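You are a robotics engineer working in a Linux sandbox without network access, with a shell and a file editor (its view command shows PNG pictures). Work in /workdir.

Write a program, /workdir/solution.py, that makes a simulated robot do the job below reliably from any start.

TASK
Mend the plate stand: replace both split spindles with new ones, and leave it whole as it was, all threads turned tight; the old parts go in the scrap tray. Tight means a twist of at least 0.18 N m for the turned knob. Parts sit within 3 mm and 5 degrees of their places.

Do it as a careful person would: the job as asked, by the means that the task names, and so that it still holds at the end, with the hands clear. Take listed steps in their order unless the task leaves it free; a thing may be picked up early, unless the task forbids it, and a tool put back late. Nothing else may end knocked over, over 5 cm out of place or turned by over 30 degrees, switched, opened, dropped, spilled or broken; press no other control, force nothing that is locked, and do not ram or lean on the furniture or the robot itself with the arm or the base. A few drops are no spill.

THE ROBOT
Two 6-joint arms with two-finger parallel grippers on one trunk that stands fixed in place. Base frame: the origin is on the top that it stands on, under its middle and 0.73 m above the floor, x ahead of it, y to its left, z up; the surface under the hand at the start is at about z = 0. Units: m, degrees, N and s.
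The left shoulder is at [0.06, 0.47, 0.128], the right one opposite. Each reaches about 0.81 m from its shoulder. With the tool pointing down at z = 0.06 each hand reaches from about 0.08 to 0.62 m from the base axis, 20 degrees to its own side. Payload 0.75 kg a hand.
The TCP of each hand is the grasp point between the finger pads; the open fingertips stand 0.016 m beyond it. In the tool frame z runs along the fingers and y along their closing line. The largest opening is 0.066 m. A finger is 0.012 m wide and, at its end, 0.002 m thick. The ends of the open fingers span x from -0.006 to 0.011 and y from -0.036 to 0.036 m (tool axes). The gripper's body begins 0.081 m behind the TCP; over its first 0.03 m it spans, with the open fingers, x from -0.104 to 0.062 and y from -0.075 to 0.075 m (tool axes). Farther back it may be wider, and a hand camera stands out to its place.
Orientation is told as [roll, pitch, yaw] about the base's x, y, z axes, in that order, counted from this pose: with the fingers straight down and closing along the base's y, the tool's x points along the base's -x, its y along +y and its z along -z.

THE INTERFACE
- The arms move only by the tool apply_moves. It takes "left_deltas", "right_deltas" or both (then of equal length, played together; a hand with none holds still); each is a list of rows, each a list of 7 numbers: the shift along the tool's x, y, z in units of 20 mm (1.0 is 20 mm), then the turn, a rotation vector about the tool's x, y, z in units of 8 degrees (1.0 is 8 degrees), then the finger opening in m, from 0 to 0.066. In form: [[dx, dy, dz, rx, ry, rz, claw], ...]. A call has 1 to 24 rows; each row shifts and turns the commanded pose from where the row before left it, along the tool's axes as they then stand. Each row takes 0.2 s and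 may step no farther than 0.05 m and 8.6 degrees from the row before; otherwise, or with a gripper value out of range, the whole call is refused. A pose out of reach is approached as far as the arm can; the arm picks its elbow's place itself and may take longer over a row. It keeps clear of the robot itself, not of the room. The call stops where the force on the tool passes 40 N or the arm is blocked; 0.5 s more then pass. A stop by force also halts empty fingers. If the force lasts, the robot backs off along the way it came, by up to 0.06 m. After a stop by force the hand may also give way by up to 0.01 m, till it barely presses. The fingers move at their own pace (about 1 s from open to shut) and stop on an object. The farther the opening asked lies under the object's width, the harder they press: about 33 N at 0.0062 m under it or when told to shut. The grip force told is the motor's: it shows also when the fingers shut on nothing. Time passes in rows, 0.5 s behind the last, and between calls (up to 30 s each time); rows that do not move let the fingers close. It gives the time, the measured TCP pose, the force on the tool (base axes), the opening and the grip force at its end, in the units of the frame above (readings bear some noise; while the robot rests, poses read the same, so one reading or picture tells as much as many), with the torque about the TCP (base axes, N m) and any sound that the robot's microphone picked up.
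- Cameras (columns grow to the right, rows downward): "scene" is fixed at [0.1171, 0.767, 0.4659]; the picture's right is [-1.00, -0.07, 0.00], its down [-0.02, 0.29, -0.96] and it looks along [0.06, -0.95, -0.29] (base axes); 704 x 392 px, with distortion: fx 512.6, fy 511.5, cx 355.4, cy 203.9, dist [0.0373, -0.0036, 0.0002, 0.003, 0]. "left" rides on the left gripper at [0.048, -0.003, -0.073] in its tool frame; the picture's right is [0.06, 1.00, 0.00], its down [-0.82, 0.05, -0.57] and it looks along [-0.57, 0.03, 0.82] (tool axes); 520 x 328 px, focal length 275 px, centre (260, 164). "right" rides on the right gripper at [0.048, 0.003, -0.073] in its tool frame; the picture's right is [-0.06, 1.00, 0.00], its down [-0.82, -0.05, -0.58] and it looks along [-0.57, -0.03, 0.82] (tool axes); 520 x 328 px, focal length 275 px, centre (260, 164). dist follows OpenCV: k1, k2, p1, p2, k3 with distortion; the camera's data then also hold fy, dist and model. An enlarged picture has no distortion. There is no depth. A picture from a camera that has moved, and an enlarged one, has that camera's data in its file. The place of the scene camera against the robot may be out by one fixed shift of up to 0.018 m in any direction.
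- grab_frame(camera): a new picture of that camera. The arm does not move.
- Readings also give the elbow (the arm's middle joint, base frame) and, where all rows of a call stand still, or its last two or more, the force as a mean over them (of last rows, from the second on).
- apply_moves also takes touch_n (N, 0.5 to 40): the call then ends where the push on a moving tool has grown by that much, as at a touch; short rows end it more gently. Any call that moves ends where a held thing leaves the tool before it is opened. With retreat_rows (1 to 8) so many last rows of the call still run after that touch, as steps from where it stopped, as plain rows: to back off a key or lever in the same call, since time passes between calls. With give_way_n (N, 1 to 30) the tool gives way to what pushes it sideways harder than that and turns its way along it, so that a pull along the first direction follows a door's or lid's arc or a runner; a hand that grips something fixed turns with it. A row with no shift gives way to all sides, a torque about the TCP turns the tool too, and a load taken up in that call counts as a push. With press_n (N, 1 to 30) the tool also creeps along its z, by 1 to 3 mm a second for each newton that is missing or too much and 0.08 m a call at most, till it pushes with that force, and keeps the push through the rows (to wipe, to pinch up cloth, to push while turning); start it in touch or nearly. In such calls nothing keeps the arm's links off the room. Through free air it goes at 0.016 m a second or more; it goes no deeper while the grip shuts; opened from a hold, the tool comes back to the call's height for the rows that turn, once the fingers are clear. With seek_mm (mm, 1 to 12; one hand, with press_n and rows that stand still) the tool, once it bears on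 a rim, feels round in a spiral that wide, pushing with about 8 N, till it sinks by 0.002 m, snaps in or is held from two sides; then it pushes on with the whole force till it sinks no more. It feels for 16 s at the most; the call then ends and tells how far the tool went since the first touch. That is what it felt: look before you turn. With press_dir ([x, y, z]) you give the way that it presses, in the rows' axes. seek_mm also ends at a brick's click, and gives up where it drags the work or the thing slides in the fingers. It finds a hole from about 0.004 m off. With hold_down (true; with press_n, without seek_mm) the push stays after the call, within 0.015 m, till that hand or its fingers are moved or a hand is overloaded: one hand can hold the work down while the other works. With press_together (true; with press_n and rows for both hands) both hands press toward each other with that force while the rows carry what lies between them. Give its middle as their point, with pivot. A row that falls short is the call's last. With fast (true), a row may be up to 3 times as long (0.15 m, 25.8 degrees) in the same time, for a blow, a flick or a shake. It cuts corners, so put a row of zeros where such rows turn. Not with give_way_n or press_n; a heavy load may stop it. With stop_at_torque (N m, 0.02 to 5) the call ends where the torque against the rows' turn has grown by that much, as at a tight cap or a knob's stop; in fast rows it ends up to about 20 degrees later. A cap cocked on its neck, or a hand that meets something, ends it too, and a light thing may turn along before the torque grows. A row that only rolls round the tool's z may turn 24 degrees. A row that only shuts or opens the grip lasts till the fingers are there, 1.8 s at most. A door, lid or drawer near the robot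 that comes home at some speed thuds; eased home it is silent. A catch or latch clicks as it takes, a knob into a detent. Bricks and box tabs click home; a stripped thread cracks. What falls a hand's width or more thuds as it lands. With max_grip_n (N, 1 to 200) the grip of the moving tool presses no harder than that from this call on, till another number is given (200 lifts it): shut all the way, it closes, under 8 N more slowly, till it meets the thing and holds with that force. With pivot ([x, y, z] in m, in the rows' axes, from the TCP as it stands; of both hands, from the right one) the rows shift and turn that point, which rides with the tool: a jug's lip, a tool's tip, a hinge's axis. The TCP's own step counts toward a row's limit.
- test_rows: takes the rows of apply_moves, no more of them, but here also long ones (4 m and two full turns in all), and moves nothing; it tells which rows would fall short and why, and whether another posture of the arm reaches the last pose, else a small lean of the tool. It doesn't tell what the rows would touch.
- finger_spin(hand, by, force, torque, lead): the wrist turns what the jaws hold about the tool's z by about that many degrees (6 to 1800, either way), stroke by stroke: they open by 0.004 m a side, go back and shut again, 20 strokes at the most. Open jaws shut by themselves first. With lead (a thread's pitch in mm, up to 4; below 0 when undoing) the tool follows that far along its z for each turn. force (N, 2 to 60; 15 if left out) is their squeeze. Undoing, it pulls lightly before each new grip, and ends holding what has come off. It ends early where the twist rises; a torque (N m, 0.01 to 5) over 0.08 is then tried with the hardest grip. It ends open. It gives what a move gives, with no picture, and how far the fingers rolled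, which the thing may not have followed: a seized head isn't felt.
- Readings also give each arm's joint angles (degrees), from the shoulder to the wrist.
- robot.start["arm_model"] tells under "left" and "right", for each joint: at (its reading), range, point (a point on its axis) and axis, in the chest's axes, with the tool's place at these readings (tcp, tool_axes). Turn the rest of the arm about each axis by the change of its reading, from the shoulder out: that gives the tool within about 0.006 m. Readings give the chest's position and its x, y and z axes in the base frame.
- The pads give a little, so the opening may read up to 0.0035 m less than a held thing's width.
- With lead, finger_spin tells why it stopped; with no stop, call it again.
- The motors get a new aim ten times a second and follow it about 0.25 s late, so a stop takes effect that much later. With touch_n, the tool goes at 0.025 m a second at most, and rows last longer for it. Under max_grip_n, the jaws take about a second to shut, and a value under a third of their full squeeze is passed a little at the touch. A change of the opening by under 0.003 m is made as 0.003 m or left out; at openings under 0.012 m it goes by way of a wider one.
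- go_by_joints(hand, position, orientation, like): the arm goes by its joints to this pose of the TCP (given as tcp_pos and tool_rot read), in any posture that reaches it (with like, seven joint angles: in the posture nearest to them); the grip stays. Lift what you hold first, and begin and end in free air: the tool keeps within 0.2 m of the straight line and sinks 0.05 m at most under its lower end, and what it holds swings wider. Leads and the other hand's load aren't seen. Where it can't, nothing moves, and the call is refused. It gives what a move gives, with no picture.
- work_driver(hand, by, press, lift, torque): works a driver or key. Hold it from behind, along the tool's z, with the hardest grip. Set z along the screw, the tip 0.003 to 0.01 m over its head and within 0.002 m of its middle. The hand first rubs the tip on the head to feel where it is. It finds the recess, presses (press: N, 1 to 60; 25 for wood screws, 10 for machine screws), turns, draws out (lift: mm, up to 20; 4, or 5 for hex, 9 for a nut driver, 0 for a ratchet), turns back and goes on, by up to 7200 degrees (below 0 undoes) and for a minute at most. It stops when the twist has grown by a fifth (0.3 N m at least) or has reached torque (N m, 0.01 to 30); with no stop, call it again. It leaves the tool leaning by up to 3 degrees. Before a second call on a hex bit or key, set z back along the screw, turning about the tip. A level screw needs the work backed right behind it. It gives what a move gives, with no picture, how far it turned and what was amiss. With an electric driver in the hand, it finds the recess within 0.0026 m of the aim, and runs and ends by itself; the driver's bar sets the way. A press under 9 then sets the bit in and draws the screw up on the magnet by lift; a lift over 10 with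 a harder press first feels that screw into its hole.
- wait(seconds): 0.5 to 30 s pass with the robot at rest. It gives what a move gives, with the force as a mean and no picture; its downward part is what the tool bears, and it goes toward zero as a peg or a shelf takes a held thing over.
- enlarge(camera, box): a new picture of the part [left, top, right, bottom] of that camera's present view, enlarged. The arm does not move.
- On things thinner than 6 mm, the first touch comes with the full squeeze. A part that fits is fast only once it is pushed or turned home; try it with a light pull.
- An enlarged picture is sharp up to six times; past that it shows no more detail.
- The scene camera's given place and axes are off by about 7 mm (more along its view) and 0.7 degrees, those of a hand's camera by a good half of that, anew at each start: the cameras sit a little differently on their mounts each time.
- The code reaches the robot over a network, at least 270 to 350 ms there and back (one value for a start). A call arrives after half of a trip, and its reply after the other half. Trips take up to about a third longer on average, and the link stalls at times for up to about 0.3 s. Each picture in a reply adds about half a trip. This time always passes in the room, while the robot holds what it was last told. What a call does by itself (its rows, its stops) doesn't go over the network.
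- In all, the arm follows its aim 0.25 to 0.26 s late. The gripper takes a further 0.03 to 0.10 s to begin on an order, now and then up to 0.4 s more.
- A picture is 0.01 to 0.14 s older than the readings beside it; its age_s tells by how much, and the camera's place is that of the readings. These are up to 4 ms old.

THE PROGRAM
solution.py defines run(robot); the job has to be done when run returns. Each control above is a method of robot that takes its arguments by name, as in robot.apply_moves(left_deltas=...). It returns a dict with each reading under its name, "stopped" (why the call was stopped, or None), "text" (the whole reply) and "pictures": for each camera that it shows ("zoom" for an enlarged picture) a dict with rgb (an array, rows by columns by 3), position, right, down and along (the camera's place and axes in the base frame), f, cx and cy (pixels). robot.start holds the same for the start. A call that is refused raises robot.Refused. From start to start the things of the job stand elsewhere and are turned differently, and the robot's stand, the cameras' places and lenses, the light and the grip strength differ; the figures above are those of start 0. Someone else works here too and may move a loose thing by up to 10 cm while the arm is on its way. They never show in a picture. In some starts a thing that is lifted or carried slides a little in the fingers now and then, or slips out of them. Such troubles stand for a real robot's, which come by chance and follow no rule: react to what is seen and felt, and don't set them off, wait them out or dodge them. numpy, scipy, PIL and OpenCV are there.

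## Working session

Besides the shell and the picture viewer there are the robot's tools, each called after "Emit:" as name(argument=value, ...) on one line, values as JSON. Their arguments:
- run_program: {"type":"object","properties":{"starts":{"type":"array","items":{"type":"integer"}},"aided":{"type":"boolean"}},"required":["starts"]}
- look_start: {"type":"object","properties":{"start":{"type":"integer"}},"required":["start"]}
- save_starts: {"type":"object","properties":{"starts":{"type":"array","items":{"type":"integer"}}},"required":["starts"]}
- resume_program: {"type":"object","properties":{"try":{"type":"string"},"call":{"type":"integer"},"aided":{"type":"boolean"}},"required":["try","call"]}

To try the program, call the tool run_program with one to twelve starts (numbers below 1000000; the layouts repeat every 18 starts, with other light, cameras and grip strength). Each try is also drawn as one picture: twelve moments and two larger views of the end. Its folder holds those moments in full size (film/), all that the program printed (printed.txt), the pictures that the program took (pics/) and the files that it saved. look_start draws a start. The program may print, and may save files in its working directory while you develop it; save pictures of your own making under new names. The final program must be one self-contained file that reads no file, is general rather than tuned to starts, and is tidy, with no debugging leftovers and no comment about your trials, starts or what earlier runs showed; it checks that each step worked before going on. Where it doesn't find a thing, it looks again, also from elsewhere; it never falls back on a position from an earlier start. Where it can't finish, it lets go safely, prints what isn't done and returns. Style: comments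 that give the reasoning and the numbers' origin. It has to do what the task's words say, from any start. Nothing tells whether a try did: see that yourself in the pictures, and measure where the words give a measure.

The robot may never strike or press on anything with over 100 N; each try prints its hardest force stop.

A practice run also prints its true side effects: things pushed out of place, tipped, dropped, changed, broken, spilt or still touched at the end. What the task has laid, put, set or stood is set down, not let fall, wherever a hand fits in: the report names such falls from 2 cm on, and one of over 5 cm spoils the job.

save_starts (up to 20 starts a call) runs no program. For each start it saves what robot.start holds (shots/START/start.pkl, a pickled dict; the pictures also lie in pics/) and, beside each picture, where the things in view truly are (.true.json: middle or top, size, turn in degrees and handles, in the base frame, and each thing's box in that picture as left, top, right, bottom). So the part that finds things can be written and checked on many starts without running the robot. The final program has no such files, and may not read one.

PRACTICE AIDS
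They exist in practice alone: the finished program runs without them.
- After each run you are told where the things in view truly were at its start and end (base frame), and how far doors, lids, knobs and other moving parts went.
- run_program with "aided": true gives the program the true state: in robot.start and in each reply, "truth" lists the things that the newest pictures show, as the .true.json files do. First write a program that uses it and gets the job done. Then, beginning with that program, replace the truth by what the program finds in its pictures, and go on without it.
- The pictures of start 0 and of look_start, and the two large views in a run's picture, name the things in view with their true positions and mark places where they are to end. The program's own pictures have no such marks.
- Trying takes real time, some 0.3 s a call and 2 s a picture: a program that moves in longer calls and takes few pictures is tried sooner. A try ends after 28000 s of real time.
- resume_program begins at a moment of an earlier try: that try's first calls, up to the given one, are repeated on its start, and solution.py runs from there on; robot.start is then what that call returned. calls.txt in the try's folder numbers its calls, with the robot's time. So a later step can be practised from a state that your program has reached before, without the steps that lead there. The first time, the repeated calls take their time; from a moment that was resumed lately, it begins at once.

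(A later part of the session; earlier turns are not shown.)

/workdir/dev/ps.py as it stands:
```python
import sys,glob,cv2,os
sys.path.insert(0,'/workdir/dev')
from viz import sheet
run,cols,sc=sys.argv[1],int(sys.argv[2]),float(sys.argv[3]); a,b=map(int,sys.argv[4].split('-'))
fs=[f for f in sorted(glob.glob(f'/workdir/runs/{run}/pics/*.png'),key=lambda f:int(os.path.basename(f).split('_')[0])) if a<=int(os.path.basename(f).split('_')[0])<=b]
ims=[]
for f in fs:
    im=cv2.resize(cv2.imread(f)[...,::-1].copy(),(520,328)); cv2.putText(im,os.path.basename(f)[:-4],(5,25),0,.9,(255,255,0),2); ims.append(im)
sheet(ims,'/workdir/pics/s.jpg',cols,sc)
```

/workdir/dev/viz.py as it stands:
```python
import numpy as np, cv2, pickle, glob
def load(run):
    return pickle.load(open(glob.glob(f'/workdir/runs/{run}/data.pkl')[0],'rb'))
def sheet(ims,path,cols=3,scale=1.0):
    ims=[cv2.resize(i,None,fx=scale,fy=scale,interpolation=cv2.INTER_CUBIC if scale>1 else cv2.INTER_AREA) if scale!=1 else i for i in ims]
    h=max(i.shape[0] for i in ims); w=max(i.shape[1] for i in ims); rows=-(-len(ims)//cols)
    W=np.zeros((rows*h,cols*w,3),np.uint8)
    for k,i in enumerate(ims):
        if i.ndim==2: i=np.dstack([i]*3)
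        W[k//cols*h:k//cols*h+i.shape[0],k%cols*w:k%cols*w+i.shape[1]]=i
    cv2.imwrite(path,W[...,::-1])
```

View /workdir/pics/s.jpg

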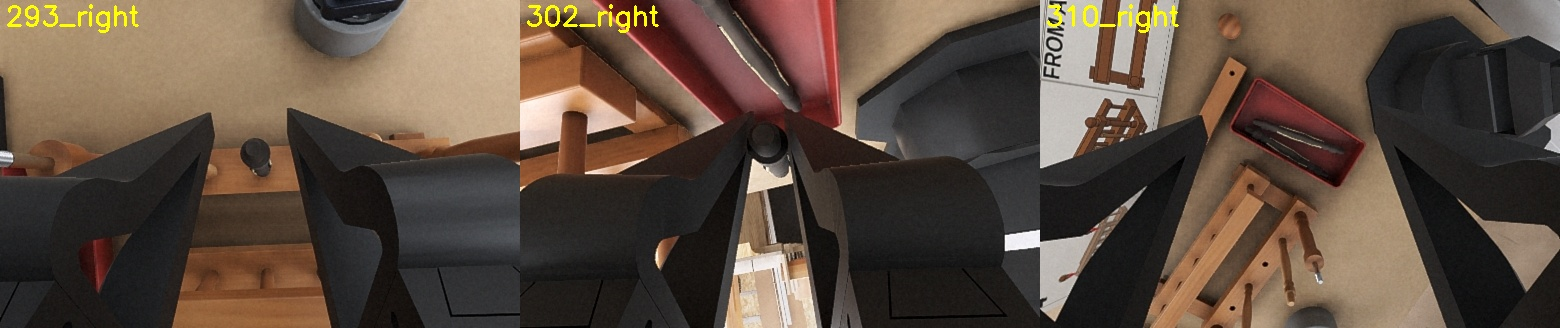

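Emit:
run_program(starts=[912,913,914,915,916,917,918,919,920,921,922,923], aided=false)

```text
start 912: the program ran to its end; ended at 1373 s after 686 calls; force stops 0; side effects: none; picture: runs/060_start912/film.png
truly, at the start (base frame, m): plate stand middle [0.209, -0.023, 0.094], turned -84.0 degrees; top rail middle [0.164, -0.028, 0.166], turned -84.0 degrees; spindle middle [0.247, 0.166, 0.082], turned -91.0 degrees; spindle middle [0.161, -0.004, 0.096], turned -84.0 degrees; spindle middle [0.299, 0.165, 0.082], turned 9.0 degrees; spindle middle [0.172, -0.098, 0.096], turned -84.0 degrees; turned knob middle [0.151, 0.089, 0.193], turned -84.0 degrees; turned knob middle [0.177, -0.145, 0.193], turned -84.0 degrees; split spindle middle [0.156, 0.042, 0.096], turned -84.0 degrees; split spindle middle [0.166, -0.051, 0.096], turned -84.0 degrees; scrap tray top [0.26, -0.255, 0.004], turned -90.0 degrees; spindle block middle [0.273, 0.166, 0.011], turned -91.0 degrees; plate stand leaflet middle [0.54, -0.087, 0.133], turned -111.0 degrees; scrap tray middle [0.26, -0.255, 0.015], turned -90.0 degrees
truly, at the end (base frame, m): plate stand middle [0.219, -0.029, 0.094], turned -89.0 degrees; top rail middle [0.174, -0.029, 0.166], turned -90.0 degrees; spindle middle [0.174, 0.041, 0.096], turned 60.0 degrees; spindle middle [0.174, -0.006, 0.096], turned -89.0 degrees; spindle middle [0.175, -0.053, 0.096], turned 164.0 degrees; spindle middle [0.175, -0.1, 0.096], turned -89.0 degrees; turned knob middle [0.173, 0.088, 0.193], turned -105.0 degrees; turned knob middle [0.175, -0.148, 0.193], turned -27.0 degrees; split spindle middle [0.257, -0.286, 0.011], turned -91.0 degrees; split spindle middle [0.258, -0.247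, 0.011], turned -83.0 degrees; scrap tray top [0.26, -0.255, 0.004], turned -90.0 degrees; scrap tray middle [0.26, -0.255, 0.015], turned -90.0 degrees; spindle block middle [0.273, 0.166, 0.011], turned -91.0 degrees
Trying again: the knob is not where it was.

start 913: the program ran to its end; ended at 1360 s after 709 calls; force stops 0; side effects: none; picture: runs/060_start913/film.png
truly, at the start (base frame, m): plate stand middle [0.24, -0.037, 0.094], turned -99.0 degrees; top rail middle [0.196, -0.031, 0.166], turned -99.0 degrees; spindle middle [0.212, 0.169, 0.082], turned -62.0 degrees; spindle middle [0.2, -0.007, 0.096], turned -99.0 degrees; spindle middle [0.258, 0.193, 0.082], turned 38.0 degrees; spindle middle [0.185, -0.1, 0.096], turned -99.0 degrees; turned knob middle [0.214, 0.086, 0.193], turned -99.0 degrees; turned knob middle [0.178, -0.147, 0.193], turned -99.0 degrees; split spindle middle [0.207, 0.039, 0.096], turned -99.0 degrees; split spindle middle [0.192, -0.054, 0.096], turned -99.0 degrees; scrap tray top [0.26, -0.255, 0.004], turned -90.0 degrees; spindle block middle [0.235, 0.181, 0.011], turned -62.0 degrees; plate stand leaflet middle [0.51, -0.055, 0.133], turned -77.0 degrees; scrap tray middle [0.26, -0.255, 0.015], turned -90.0 degrees
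truly, at the end (base frame, m): plate stand middle [0.238, -0.018, 0.094], turned -101.0 degrees; top rail middle [0.194, -0.009, 0.166], turned -101.0 degrees; spindle middle [0.189, -0.033, 0.096], turned 34.0 degrees; spindle middle [0.199, 0.013, 0.096], turned -108.0 degrees; spindle middle [0.208, 0.059, 0.096], turned -56.0 degrees; spindle middle [0.18, -0.078, 0.096], turned -103.0 degrees; turned knob middle [0.217, 0.106, 0.193], turned -17.0 degrees; turned knob middle [0.171, -0.125, 0.193], turned 44.0 degrees; split spindle middle [0.263, -0.256, 0.01], turned 82.0 degrees; split spindle middle [0.26, -0.284, 0.011], turned -86.0 degrees; scrap tray top [0.26, -0.255, 0.004], turned -90.0 degrees; scrap tray middle [0.26, -0.255, 0.015], turned -90.0 degrees; spindle block middle [0.236, 0.184, 0.011], turned -63.0 degrees
Trying again: the knob is not where it was.

start 914: the program ran to its end; ended at 1483 s after 740 calls; force stops 0; side effects: none; picture: runs/060_start914/film.png
truly, at the start (base frame, m): plate stand middle [0.246, -0.075, 0.094], turned -139.0 degrees; top rail middle [0.217, -0.041, 0.166], turned -139.0 degrees; spindle middle [0.313, 0.133, 0.082], turned -97.0 degrees; spindle middle [0.234, -0.025, 0.096], turned -139.0 degrees; spindle middle [0.365, 0.127, 0.082], turned 3.0 degrees; spindle middle [0.163, -0.087, 0.096], turned -139.0 degrees; turned knob middle [0.306, 0.036, 0.193], turned -139.0 degrees; turned knob middle [0.127, -0.118, 0.193], turned -139.0 degrees; split spindle middle [0.27, 0.005, 0.096], turned -139.0 degrees; split spindle middle [0.199, -0.056, 0.096], turned -139.0 degrees; scrap tray top [0.31, -0.305, 0.004], turned -90.0 degrees; spindle block middle [0.339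, 0.13, 0.011], turned -97.0 degrees; scrap tray middle [0.31, -0.305, 0.015], turned -90.0 degrees; plate stand leaflet middle [0.633, 0.001, 0.133], turned -81.0 degrees
truly, at the end (base frame, m): plate stand middle [0.256, -0.069, 0.094], turned -125.0 degrees; top rail middle [0.218, -0.044, 0.166], turned -125.0 degrees; spindle middle [0.258, 0.015, 0.096], turned 68.0 degrees; spindle middle [0.232, -0.024, 0.096], turned -124.0 degrees; spindle middle [0.206, -0.062, 0.096], turned -20.0 degrees; spindle middle [0.178, -0.101, 0.096], turned -123.0 degrees; turned knob middle [0.286, 0.054, 0.193], turned 174.0 degrees; turned knob middle [0.151, -0.14, 0.193], turned -43.0 degrees; split spindle middle [0.308, -0.304, 0.01], turned 98.0 degrees; split spindle middle [0.307, -0.275, 0.011], turned -93.0 degrees; scrap tray top [0.31, -0.305, 0.004], turned -90.0 degrees; scrap tray middle [0.31, -0.305, 0.015], turned -90.0 degrees; spindle block middle [0.336, 0.131, 0.011], turned -96.0 degrees
Trying again: the knob is not where it was.

start 915: the program ran to its end; ended at 1348 s after 720 calls; force stops 0; side effects: none; picture: runs/060_start915/film.png
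truly, at the start (base frame, m): plate stand middle [0.242, -0.032, 0.094], turned -120.0 degrees; top rail middle [0.203, -0.009, 0.166], turned -120.0 degrees; spindle middle [0.257, 0.201, 0.082], turned -85.0 degrees; spindle middle [0.215, 0.011, 0.096], turned -120.0 degrees; spindle middle [0.309, 0.205, 0.082], turned 15.0 degrees; spindle middle [0.168, -0.07, 0.096], turned -120.0 degrees; turned knob middle [0.263, 0.092, 0.193], turned -120.0 degrees; turned knob middle [0.144, -0.111, 0.193], turned -120.0 degrees; split spindle middle [0.239, 0.051, 0.096], turned -120.0 degrees; split spindle middle [0.192, -0.03, 0.096], turned -120.0 degrees; scrap tray top [0.26, -0.255, 0.004], turned -90.0 degrees; spindle block middle [0.283, 0.203, 0.011], turned -85.0 degrees; plate stand leaflet middle [0.53, -0.078, 0.133], turned -99.0 degrees; scrap tray middle [0.26, -0.255, 0.015], turned -90.0 degrees
truly, at the end (base frame, m): plate stand middle [0.253, -0.035, 0.094], turned -110.0 degrees; top rail middle [0.211, -0.02, 0.166], turned -110.0 degrees; spindle middle [0.203, -0.042, 0.096], turned -96.0 degrees; spindle middle [0.219, 0.003, 0.096], turned -110.0 degrees; spindle middle [0.235, 0.047, 0.096], turned 141.0 degrees; spindle middle [0.187, -0.086, 0.096], turned -110.0 degrees; turned knob middle [0.251, 0.091, 0.193], turned -177.0 degrees; turned knob middle [0.171, -0.13, 0.193], turned 23.0 degrees; split spindle middle [0.251, -0.261, 0.011], turned 99.0 degrees; split spindle middle [0.26, -0.23, 0.011], turned -97.0 degrees; scrap tray middle [0.26, -0.255, 0.015], turned -90.0 degrees; spindle block middle [0.284, 0.203, 0.011], turned -86.0 degrees

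start 916: the program ran to its end; ended at 1458 s after 769 calls; force stops 0; side effects: none; picture: runs/060_start916/film.png
truly, at the start (base frame, m): plate stand middle [0.203, -0.075, 0.094], turned -93.0 degrees; top rail middle [0.158, -0.072, 0.166], turned -93.0 degrees; spindle middle [0.316, 0.129, 0.082], turned -101.0 degrees; spindle middle [0.159, -0.049, 0.096], turned -93.0 degrees; spindle middle [0.367, 0.119, 0.082], turned -1.0 degrees; spindle middle [0.154, -0.143, 0.096], turned -93.0 degrees; turned knob middle [0.165, 0.046, 0.193], turned -93.0 degrees; turned knob middle [0.151, -0.19, 0.193], turned -93.0 degrees; split spindle middle [0.162, -0.002, 0.096], turned -93.0 degrees; split spindle middle [0.156, -0.096, 0.096], turned -93.0 degrees; scrap tray top [0.388, -0.143, 0.004], turned 28.0 degrees; spindle block middle [0.342, 0.124, 0.011], turned -101.0 degrees; scrap tray middle [0.388, -0.143, 0.015], turned 28.0 degrees; plate stand leaflet middle [0.615, -0.174, 0.133], turned -90.0 degrees
truly, at the end (base frame, m): plate stand middle [0.207, -0.063, 0.094], turned -95.0 degrees; top rail middle [0.162, -0.06, 0.166], turned -95.0 degrees; spindle middle [0.16, -0.083, 0.096], turned 11.0 degrees; spindle middle [0.165, -0.036, 0.096], turned -95.0 degrees; spindle middle [0.169, 0.01, 0.096], turned -8.0 degrees; spindle middle [0.157, -0.13, 0.096], turned -95.0 degrees; turned knob middle [0.173, 0.058, 0.193], turned 1.0 degrees; turned knob middle [0.152, -0.177, 0.193], turned -146.0 degrees; split spindle middle [0.386, -0.144, 0.01], turned 38.0 degrees; split spindle middle [0.414, -0.128, 0.011], turned -154.0 degrees; scrap tray top [0.388, -0.143, 0.004], turned 28.0 degrees; spindle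 block middle [0.34, 0.125, 0.011], turned -100.0 degrees

start 917: the program ran to its end; ended at 1540 s after 816 calls; force stops 0; side effects: none; picture: runs/060_start917/film.png
truly, at the start (base frame, m): plate stand middle [0.209, -0.077, 0.094], turned -82.0 degrees; top rail middle [0.165, -0.083, 0.166], turned -82.0 degrees; spindle middle [0.071, 0.157, 0.082], turned -113.0 degrees; spindle middle [0.161, -0.06, 0.096], turned -82.0 degrees; spindle middle [0.119, 0.137, 0.082], turned -13.0 degrees; spindle middle [0.175, -0.153, 0.096], turned -82.0 degrees; turned knob middle [0.148, 0.034, 0.193], turned -82.0 degrees; turned knob middle [0.181, -0.2, 0.193], turned -82.0 degrees; split spindle middle [0.155, -0.013, 0.096], turned -82.0 degrees; split spindle middle [0.168, -0.106, 0.096], turned -82.0 degrees; scrap tray top [0.16, -0.305, 0.004], turned -90.0 degrees; plate stand leaflet middle [0.463, -0.072, 0.133], turned -99.0 degrees; scrap tray middle [0.16, -0.305, 0.015], turned -90.0 degrees
truly, at the end (base frame, m): plate stand middle [0.207, -0.055, 0.094], turned -93.0 degrees; top rail middle [0.162, -0.052, 0.166], turned -93.0 degrees; spindle middle [0.16, -0.076, 0.096], turned -31.0 degrees; spindle middle [0.163, -0.029, 0.096], turned -94.0 degrees; spindle middle [0.165, 0.018, 0.096], turned -13.0 degrees; spindle middle [0.158, -0.123, 0.096], turned -84.0 degrees; turned knob middle [0.168, 0.065, 0.193], turned 99.0 degrees; turned knob middle [0.156, -0.17, 0.193], turned 67.0 degrees; split spindle middle [0.16, -0.288, 0.011], turned -99.0 degrees; split spindle middle [0.161, -0.332, 0.011], turned -86.0 degrees; scrap tray top [0.16, -0.305, 0.004], turned -90.0 degrees; scrap tray middle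 [0.16, -0.305, 0.015], turned -90.0 degrees
Trying again: the knob is not where it was.

start 918: the program ran to its end; ended at 1443 s after 726 calls; force stops 0; side effects: none; picture: runs/060_start918/film.png
truly, at the start (base frame, m): plate stand middle [0.367, -0.047, 0.094], turned -90.0 degrees; top rail middle [0.322, -0.047, 0.166], turned -90.0 degrees; spindle middle [0.107, 0.15, 0.082], turned -118.0 degrees; spindle middle [0.322, -0.024, 0.096], turned -90.0 degrees; spindle middle [0.153, 0.126, 0.082], turned -18.0 degrees; spindle middle [0.322, -0.118, 0.096], turned -90.0 degrees; turned knob middle [0.322, 0.071, 0.193], turned -90.0 degrees; turned knob middle [0.322, -0.165, 0.193], turned -90.0 degrees; split spindle middle [0.322, 0.023, 0.096], turned -90.0 degrees; split spindle middle [0.322, -0.071, 0.096], turned -90.0 degrees; scrap tray top [0.26, -0.255, 0.004], turned -90.0 degrees; scrap tray middle [0.26, -0.255, 0.015], turned -90.0 degrees; spindle block middle [0.13, 0.138, 0.011], turned -118.0 degrees; plate stand leaflet middle [0.577, 0.017, 0.133], turned -93.0 degrees
truly, at the end (base frame, m): plate stand middle [0.369, -0.025, 0.094], turned -90.0 degrees; top rail middle [0.324, -0.025, 0.166], turned -90.0 degrees; spindle middle [0.324, 0.046, 0.096], turned -23.0 degrees; spindle middle [0.324, -0.001, 0.096], turned -90.0 degrees; spindle middle [0.324, -0.048, 0.096], turned -134.0 degrees; spindle middle [0.324, -0.095, 0.096], turned -90.0 degrees; turned knob middle [0.324, 0.094, 0.193], turned 26.0 degrees; turned knob middle [0.324, -0.142, 0.193], turned 165.0 degrees; split spindle middle [0.258, -0.242, 0.011], turned -99.0 degrees; split spindle middle [0.258, -0.285, 0.011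], turned -92.0 degrees; scrap tray middle [0.26, -0.255, 0.015], turned -90.0 degrees

start 919: the program ran to its end; ended at 923 s after 417 calls; force stops 0; side effects: none; picture: runs/060_start919/film.png
truly, at the start (base frame, m): plate stand middle [0.205, -0.039, 0.094], turned -61.0 degrees; top rail middle [0.165, -0.06, 0.166], turned -61.0 degrees; spindle middle [0.231, 0.182, 0.082], turned -87.0 degrees; spindle middle [0.283, 0.185, 0.082], turned 13.0 degrees; turned knob middle [0.108, 0.043, 0.193], turned -61.0 degrees; turned knob middle [0.223, -0.164, 0.193], turned -61.0 degrees; scrap tray top [0.16, -0.255, 0.004], turned -90.0 degrees; spindle block middle [0.257, 0.184, 0.011], turned -87.0 degrees; plate stand leaflet middle [0.501, -0.002, 0.133], turned -98.0 degrees; scrap tray middle [0.16, -0.255, 0.015], turned -90.0 degrees
truly, at the end (base frame, m): plate stand middle [0.234, -0.024, 0.094], turned -81.0 degrees; top rail middle [0.277, -0.206, 0.01], turned -3.0 degrees; spindle middle [0.178, 0.039, 0.096], turned 65.0 degrees; spindle middle [0.186, -0.008, 0.096], turned -81.0 degrees; spindle middle [0.193, -0.054, 0.096], turned -10.0 degrees; spindle middle [0.201, -0.101, 0.096], turned -81.0 degrees; turned knob middle [0.209, 0.3, 0.017], turned -150.0 degrees; turned knob middle [0.352, -0.285, 0.017], turned 63.0 degrees; split spindle middle [0.159, -0.293, 0.011], turned -93.0 degrees; split spindle middle [0.162, -0.256, 0.011], turned 77.0 degrees; scrap tray top [0.159, -0.261, 0.004], turned -93.0 degrees; scrap tray middle [0.159, -0.261, 0.015], turned -93.0 degrees
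Trying again: the top rail slipped out of the right hand.
Trying again: no hand can take the top rail where it has to go.
Trying again: no hand can take the top rail where it has to go.
Trying again: no hand can take the top rail where it has to go.
Trying again: no hand can take the top rail where it has to go.
Trying again: no hand can take the top rail where it has to go.
Trying again: no hand can take the top rail where it has to go.
Stopped: no hand can take the top rail where it has to go. Not done: put the top rail back; screw the first knob on tight; screw the second knob on tight; slide the stand back, if it was moved.

start 920: the program ran to its end; ended at 1351 s after 686 calls; force stops 0; side effects: none; picture: runs/060_start920/film.png
truly, at the start (base frame, m): plate stand middle [0.256, -0.042, 0.094], turned -100.0 degrees; top rail middle [0.212, -0.034, 0.166], turned -100.0 degrees; spindle middle [0.001, 0.142, 0.082], turned -81.0 degrees; spindle middle [0.216, -0.011, 0.096], turned -100.0 degrees; spindle middle [0.052, 0.149, 0.082], turned 19.0 degrees; spindle middle [0.2, -0.104, 0.096], turned -100.0 degrees; turned knob middle [0.232, 0.082, 0.193], turned -100.0 degrees; turned knob middle [0.192, -0.151, 0.193], turned -100.0 degrees; split spindle middle [0.224, 0.035, 0.096], turned -100.0 degrees; split spindle middle [0.208, -0.057, 0.096], turned -100.0 degrees; scrap tray top [0.16, -0.255, 0.004], turned -90.0 degrees; plate stand leaflet middle [0.485, -0.08, 0.133], turned -88.0 degrees; scrap tray middle [0.16, -0.255, 0.015], turned -90.0 degrees; spindle block middle [0.027, 0.145, 0.011], turned -81.0 degrees
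truly, at the end (base frame, m): plate stand middle [0.257, -0.046, 0.094], turned -99.0 degrees; top rail middle [0.213, -0.039, 0.166], turned -99.0 degrees; spindle middle [0.224, 0.03, 0.096], turned -74.0 degrees; spindle middle [0.216, -0.016, 0.096], turned -99.0 degrees; spindle middle [0.209, -0.062, 0.096], turned 93.0 degrees; spindle middle [0.201, -0.108, 0.096], turned -99.0 degrees; turned knob middle [0.231, 0.078, 0.193], turned -36.0 degrees; turned knob middle [0.194, -0.155, 0.193], turned 45.0 degrees; split spindle middle [0.155, -0.261, 0.011], turned 95.0 degrees; split spindle middle [0.157, -0.233, 0.01], turned -92.0 degrees; scrap tray top [0.16, -0.255, 0.004], turned -90.0 degrees; scrap tray middle [0.16, -0.255, 0.015], turned -90.0 degrees

start 921: the program ran to its end; ended at 1433 s after 757 calls; force stops 0; side effects: none; picture: runs/060_start921/film.png
truly, at the start (base frame, m): plate stand middle [0.179, -0.099, 0.094], turned -86.0 degrees; top rail middle [0.134, -0.102, 0.166], turned -86.0 degrees; spindle middle [0.229, 0.129, 0.082], turned -77.0 degrees; spindle middle [0.133, -0.079, 0.096], turned -86.0 degrees; spindle middle [0.279, 0.14, 0.082], turned 23.0 degrees; spindle middle [0.139, -0.173, 0.096], turned -86.0 degrees; turned knob middle [0.126, 0.015, 0.193], turned -86.0 degrees; turned knob middle [0.143, -0.22, 0.193], turned -86.0 degrees; split spindle middle [0.129, -0.032, 0.096], turned -86.0 degrees; split spindle middle [0.136, -0.126, 0.096], turned -86.0 degrees; plate stand leaflet middle [0.478, -0.162, 0.133], turned -75.0 degrees; scrap tray middle [0.21, -0.305, 0.015], turned -90.0 degrees
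truly, at the end (base frame, m): plate stand middle [0.176, -0.097, 0.094], turned -87.0 degrees; top rail middle [0.131, -0.099, 0.166], turned -87.0 degrees; spindle middle [0.127, -0.03, 0.096], turned 63.0 degrees; spindle middle [0.13, -0.076, 0.096], turned -87.0 degrees; spindle middle [0.132, -0.124, 0.096], turned 103.0 degrees; spindle middle [0.135, -0.17, 0.096], turned -87.0 degrees; turned knob middle [0.125, 0.018, 0.193], turned -113.0 degrees; turned knob middle [0.138, -0.218, 0.193], turned 64.0 degrees; split spindle middle [0.206, -0.3, 0.01], turned 81.0 degrees; split spindle middle [0.211, -0.322, 0.018], turned -81.0 degrees; scrap tray middle [0.21, -0.305, 0.015], turned -90.0 degrees; plate stand leaflet middle [0.478, -0.162, 0.133], turned -75.0 degrees; spindle block middle [0.253, 0.135, 0.011], turned -77.0 degrees

start 922: the program ran to its end; ended at 1353 s after 706 calls; force stops 0; side effects: none; picture: runs/060_start922/film.png
truly, at the start (base frame, m): plate stand middle [0.358, -0.033, 0.094], turned -80.0 degrees; top rail middle [0.313, -0.041, 0.166], turned -80.0 degrees; spindle middle [0.142, 0.185, 0.082], turned -112.0 degrees; spindle middle [0.309, -0.017, 0.096], turned -80.0 degrees; spindle middle [0.191, 0.165, 0.082], turned -12.0 degrees; spindle middle [0.326, -0.11, 0.096], turned -80.0 degrees; turned knob middle [0.293, 0.076, 0.193], turned -80.0 degrees; turned knob middle [0.334, -0.157, 0.193], turned -80.0 degrees; split spindle middle [0.301, 0.029, 0.096], turned -80.0 degrees; split spindle middle [0.317, -0.064, 0.096], turned -80.0 degrees; scrap tray top [0.26, -0.255, 0.004], turned -90.0 degrees; spindle block middle [0.166, 0.175, 0.011], turned -112.0 degrees;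 scrap tray middle [0.26, -0.255, 0.015], turned -90.0 degrees; plate stand leaflet middle [0.599, 0.036, 0.133], turned -82.0 degrees
truly, at the end (base frame, m): plate stand middle [0.352, -0.03, 0.094], turned -82.0 degrees; top rail middle [0.308, -0.036, 0.166], turned -82.0 degrees; spindle middle [0.298, 0.033, 0.096], turned -74.0 degrees; spindle middle [0.304, -0.013, 0.096], turned -82.0 degrees; spindle middle [0.311, -0.06, 0.096], turned 173.0 degrees; spindle middle [0.318, -0.106, 0.096], turned -82.0 degrees; turned knob middle [0.291, 0.08, 0.193], turned -56.0 degrees; turned knob middle [0.324, -0.154, 0.193], turned 73.0 degrees; split spindle middle [0.26, -0.252, 0.011], turned -99.0 degrees; split spindle middle [0.26, -0.284, 0.011], turned -92.0 degrees; scrap tray top [0.26, -0.255, 0.004], turned -90.0 degrees; scrap tray middle [0.26, -0.255, 0.015], turned -90.0 degrees; spindle block middle [0.165, 0.176, 0.011], turned -112.0 degrees

start 923: the program ran to its end; ended at 1310 s after 676 calls; force stops 0; side effects: none; picture: runs/060_start923/film.png
truly, at the start (base frame, m): plate stand middle [0.266, 0.159, 0.094], turned 113.0 degrees; top rail middle [0.308, 0.177, 0.166], turned 113.0 degrees; spindle middle [0.151, -0.084, 0.082], turned 66.0 degrees; spindle middle [0.317, 0.155, 0.096], turned 113.0 degrees; spindle middle [0.103, -0.063, 0.082], turned 166.0 degrees; spindle middle [0.28, 0.241, 0.096], turned 113.0 degrees; turned knob middle [0.355, 0.068, 0.193], turned 113.0 degrees; turned knob middle [0.261, 0.285, 0.193], turned 113.0 degrees; split spindle middle [0.336, 0.112, 0.096], turned 113.0 degrees; split spindle middle [0.298, 0.198, 0.096], turned 113.0 degrees; scrap tray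 top [0.053, 0.198, 0.004], turned 4.0 degrees
truly, at the end (base frame, m): plate stand middle [0.253, 0.186, 0.094], turned 116.0 degrees; top rail middle [0.293, 0.205, 0.166], turned 116.0 degrees; spindle middle [0.283, 0.226, 0.096], turned -52.0 degrees; spindle middle [0.304, 0.185, 0.096], turned 116.0 degrees; spindle middle [0.325, 0.143, 0.096], turned -30.0 degrees; spindle middle [0.262, 0.269, 0.096], turned 116.0 degrees; turned knob middle [0.346, 0.1, 0.193], turned 76.0 degrees; turned knob middle [0.241, 0.311, 0.193], turned -90.0 degrees; split spindle middle [0.024, 0.188, 0.011], turned -173.0 degrees; split spindle middle [0.083, 0.202, 0.01], turned 2.0 degrees; scrap tray top [0.053, 0.198, 0.004], turned 4.0 degrees
```

View /workdir/runs/060_start919/film.png

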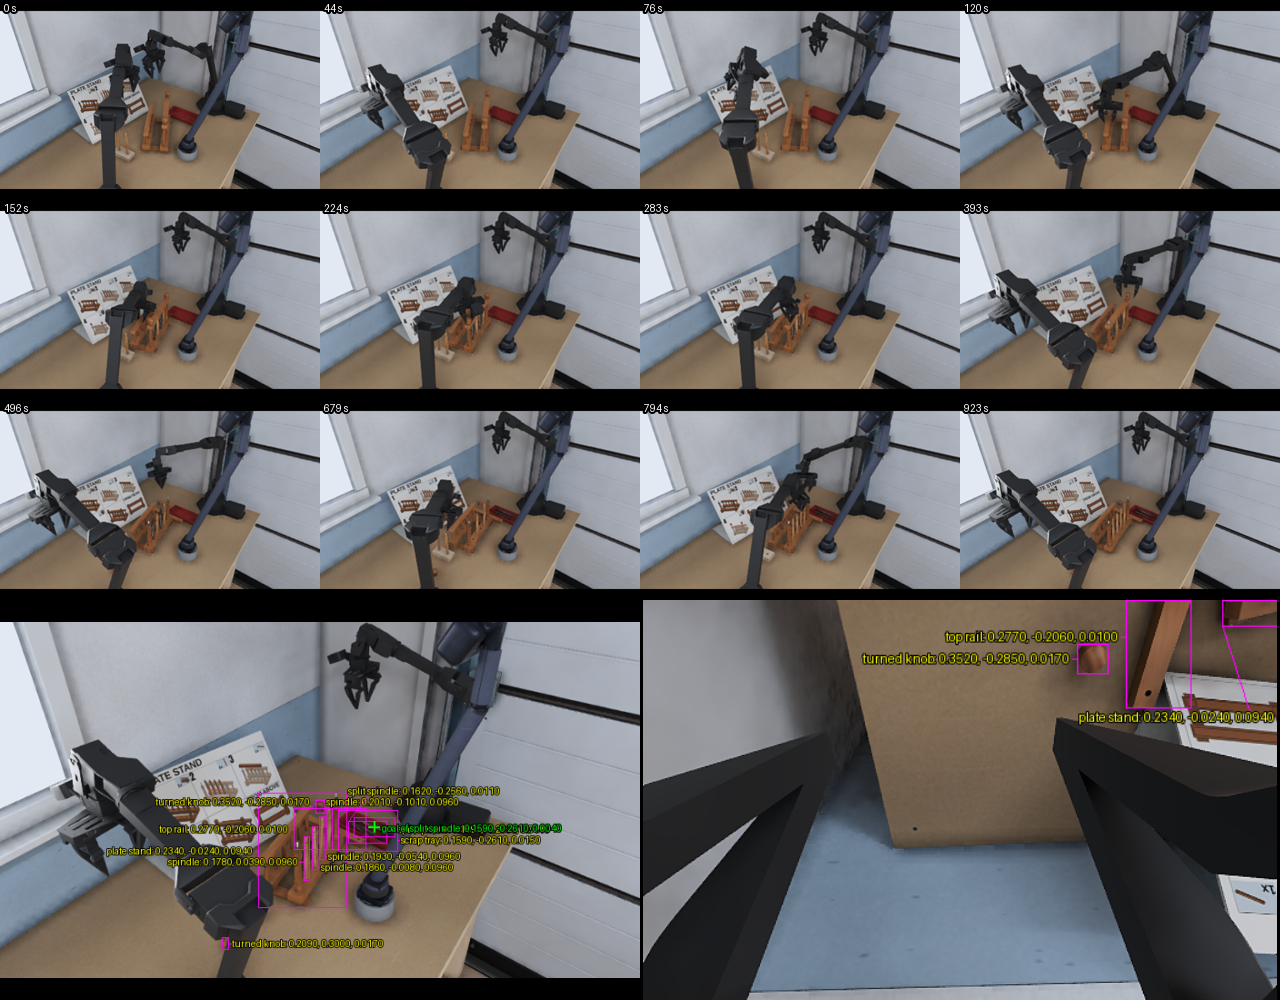

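```bash
cd /workdir/dev; tail -n 45 ../runs/060_start919/calls.txt | tr '\n' ';'; ls ../runs/060_start919/pics | grep png | sort -n | tail -n 22 | tr '\n' ' '; python3 ps.py 060_start919 4 0.9 385-450
```

```text
373 770.9 s apply_moves;374 771.2 s grab_frame;375 772.9 s apply_moves;376 773.9 s apply_moves;377 774.2 s grab_frame;378 776.4 s apply_moves;379 777.8 s apply_moves;380 779.8 s apply_moves;381 784.0 s apply_moves;382 785.0 s apply_moves;383 785.4 s grab_frame;384 787.5 s apply_moves;385 794.1 s apply_moves;386 796.5 s apply_moves;387 797.5 s apply_moves;388 798.5 s apply_moves;389 798.8 s grab_frame;390 799.6 s grab_frame;391 801.3 s apply_moves;392 802.3 s apply_moves;393 803.3 s apply_moves;394 804.4 s apply_moves;395 805.4 s apply_moves;396 806.6 s apply_moves;397 807.6 s apply_moves;398 807.9 s grab_frame;399 809.2 s grab_frame;400 817.4 s apply_moves;401 822.9 s apply_moves;402 823.9 s apply_moves;403 824.2 s grab_frame;404 824.8 s grab_frame;405 826.9 s apply_moves;406 827.9 s apply_moves;407 828.2 s grab_frame;408 828.9 s grab_frame;409 830.8 s apply_moves;410 832.4 s apply_moves;411 837.8 s apply_moves;412 843.6 s apply_moves;413 844.6 s apply_moves;414 870.0 s apply_moves;415 871.2 s apply_moves;416 898.6 s apply_moves;417 923.2 s apply_moves;359_left.png 362_left.png 369_left.png 375_right.png 376_left.png 390_right.png 391_left.png 403_right.png 404_left.png 407_right.png 408_left.png 419_left.png 422_left.png 428_left.png 435_right.png 436_left.png 444_right.png 445_left.png 449_right.png 450_left.png 453_right.png 454_left.png 
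```

View /workdir/pics/s.jpg

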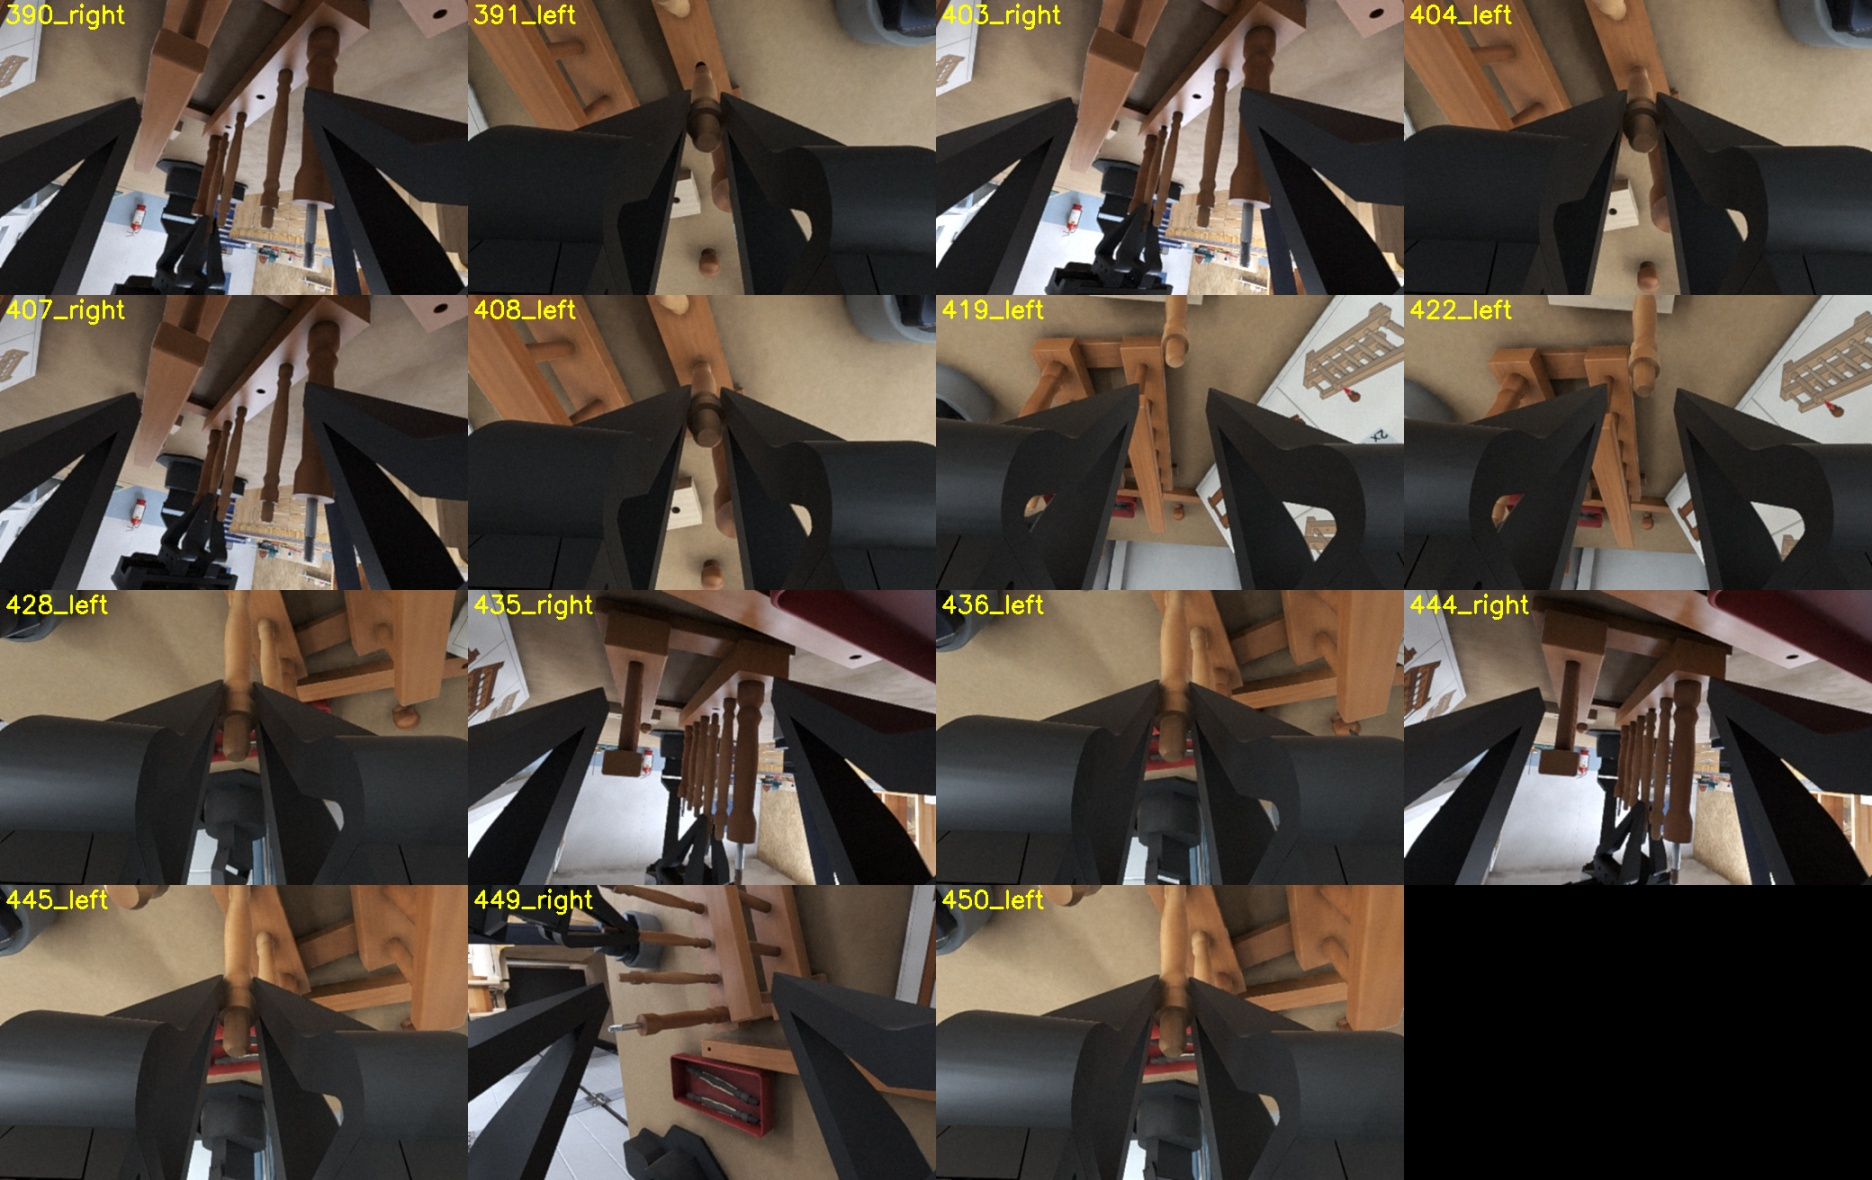

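```bash
cd /workdir/dev; cat t14.py; echo ------; cat t61.py; echo ------; cat sim.py; python3 ps.py 060_start919 5 0.75 225-300
```

```text
from sim import *
import sys,resource
builtins.LOG=lambda *a:print('  ',np.array(a[1:])*[1000,1000,1,1000,1000]) if a[0] in('slide',) else print(' ',*a) if a[0]=='slid' else print('\n   ',*a) if a[0] in('TROUBLE',) else print('v%.1f/%.1f'%(a[2],a[4]),end=' ') if a[0]=='vantage' else None
for s in map(int,sys.argv[1:]):
    w=simworld(s); j=Job(w); t0=time.time(); print('layout',s); w.floor=0; w.anchored={a.camera for a in w.arms}; j.home=w.stand.T; World.calibrate=lambda *a:None
    for t in w.loose: t.lost=None
    ap=j.approach
    def approach(arm,thing,g,gap):
        T=thing.T@g; print(f' {thing.name[:5]} {arm.name[0]} {angle(T[:3,2],-Z)/DEG:.0f} m{j.merit(arm,T[None],gap,[thing])[0]*1000:.0f}',end=';'); ap(arm,thing,g,gap)
    j.approach=approach; j.tray_cover=lambda:1
    w.overviews=9; j.holes=[0,2]
    for _,f,*a in j.steps():
        if f.__name__ in('begin','find_split') or f.__name__=='insert' and not w.block.placed: continue
        try: j.persist(f,*a)
        except Trouble as e: print('\n   GAVE UP',f.__name__,e); break
    print('\n   calls',w.robot.n,'cpu %.0f'%(time.time()-t0),'rss',resource.getrusage(0).ru_maxrss//1000)
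------
"""parts that have been moved by up to 10 cm: does the planner get them?"""
from sim import *
import sys,copy
builtins.LOG=lambda *a:None
def clone(w,j):
    st=w.robot.start; w.robot.start=None; w2,j2=pickle.loads(pickle.dumps((w,j))); w.robot.start=st; CUR['w']=w2; return w2,j2
rng=np.random.default_rng(int(sys.argv[1])); what=sys.argv[2]
for s in map(int,sys.argv[3:]):
    w=simworld(s); j=Job(w); t0=time.time(); w.floor=0; World.calibrate=lambda *a:None; w.anchored={a.camera for a in w.arms}
    for t in w.loose: t.lost=None
    w.overviews=9; j.holes=[0,2]
    j.unscrew(0); j.unscrew(1); j.put_aside(w.rail)
    print('layout',s,[np.round(t.middle[:2]*1000) for t in(*w.knobs,w.rail)],flush=True)
    for trial in range(6):
        w2,j2=clone(w,j); end=trial%2
        t=w2.rail if what=='rail' else w2.knobs[end]
        if what!='rail': w2.rail.put(w2.stand,seat_at(0,RAIL_Z),SEATED)
        while True:
            a,r=rng.uniform(0,7),rng.uniform(.06,.1); p=t.p[:2]+r*np.array([np.cos(a),np.sin(a)])
            T=flat(*p,rng.uniform(0,7))@t.rests[-1 if what=='lying' else 0] if what!='rail' else flat(*p,yaw_of(t.T)+rng.uniform(-.5,.5))
            if j2.elbow_room(t,T[None])[0]>.01 and p[0]>0: break
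        t.put(None,T,SEATED); n=[0]; sd=j2.set_down
        def set_down(*a): n[0]+=1; sd(*a)
        j2.set_down=set_down; t0=time.time()
        try:
            goals=(w2.stand.T@seat_at(0,RAIL_Z))[None] if what=='rail' else spins(w2.stand.T@seat_at(POST_X[end],KNOB_Z))
            out=[]; j2.persist(lambda:out.append(j2.fetch(t,goals))); arm=out[0]; res=f'ok{n[0]} {arm.name[0]}'+(f' {angle(t.local[:3,2],-Z)/DEG:.0f} {np.linalg.norm(t.local[:2,3])*1000:.0f}')
        except Trouble as e: res=f'FAIL {e} room {j2.elbow_room(t,T[None])[0]*1000:.0f}'
        print('   ',np.round(p*1000),res,'%.0fs'%(time.time()-t0),end=';',flush=True)
    print()
------
"""kinematic stand-in for the robot: checks planning and code paths only"""
from dv import *
class Sim:
    class Refused(Exception): pass
    def __init__(s,st):
        s.start=st; s.n=0; s.T={}; s.gap={}; s.w=None; s.strokes=0; s.tw=0; s.truth=None
        for h in('left','right'):
            s.T[h]=pose(st[h+'_tcp_pos'],Rotation.from_euler('xyz',st[h+'_tool_rot'],degrees=True).as_matrix()@DOWN); s.gap[h]=.066
    def apply_moves(s,**k):
        s.n+=1; stop=None; h='left' if 'left_deltas' in k else 'right'; a=s.w.arms[h=='right']
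        for r in k[h+'_deltas']:
            r=np.array(r); assert np.linalg.norm(r[:3])*.02<=.05 and(np.linalg.norm(r[3:6])*8<=8.6 or(not r[:5].any() and abs(r[5])<=3)),r
            s.T[h]=s.T[h]@pose(r[:3]*.02,rot(r[3:6]*8*DEG)); s.gap[h]=r[6]
        if s.gap[h]<.005:
            p=apply(s.T[h],[0,0,.004])[None]; t=min(s.w.known,key=lambda t:t.distance(p)[0])
            s.gap[h]={'knob':.0275,'top rail':.025,'plate stand':.023}.get(t.name,.012)
        if k.get('stop_at_torque',1)<.3:
            s.strokes+=1; s.tw=0
            if s.strokes%9==0: stop='torque'
        else: s.tw=(s.tw+.03*(len(k[h+'_deltas'])==1))*(s.gap[h]<.03)
        out=dict(stopped=stop,text='')
        for h in s.T:
            out.update({h+'_tcp_pos':s.T[h][:3,3],h+'_tool_rot':Rotation.from_matrix(s.T[h][:3,:3]@DOWN).as_euler('xyz',degrees=True),h+'_finger_gap':s.gap[h],h+'_grip_force':30,h+'_ft_force':np.zeros(3),h+'_ft_torque':np.array([0,0,s.tw])})
        return out
def layout(s):
    truth=[]
    for s2 in(s,s+18):
        for c in('scene','left','right'): truth+=json.load(open(f'/workdir/shots/{s2}/pics/000_{c}.true.json'))['things']
    if os.path.exists('/workdir/dev/layouts.json'): truth+=json.load(open('/workdir/dev/layouts.json')).get(str(s),[])
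    return truth
def simworld(s):
    Lag.__call__=lambda self,q,way:0*q; Lag.learn=lambda *a:0; World.look=lambda *a,**k:{}; World.judge=lambda *a:1
    r=Sim(pickle.load(open(f'/workdir/shots/{s}/start.pkl','rb'))); w=World(r); r.w=w; CUR['w']=w; from_truth(w,layout(s)); return w
```

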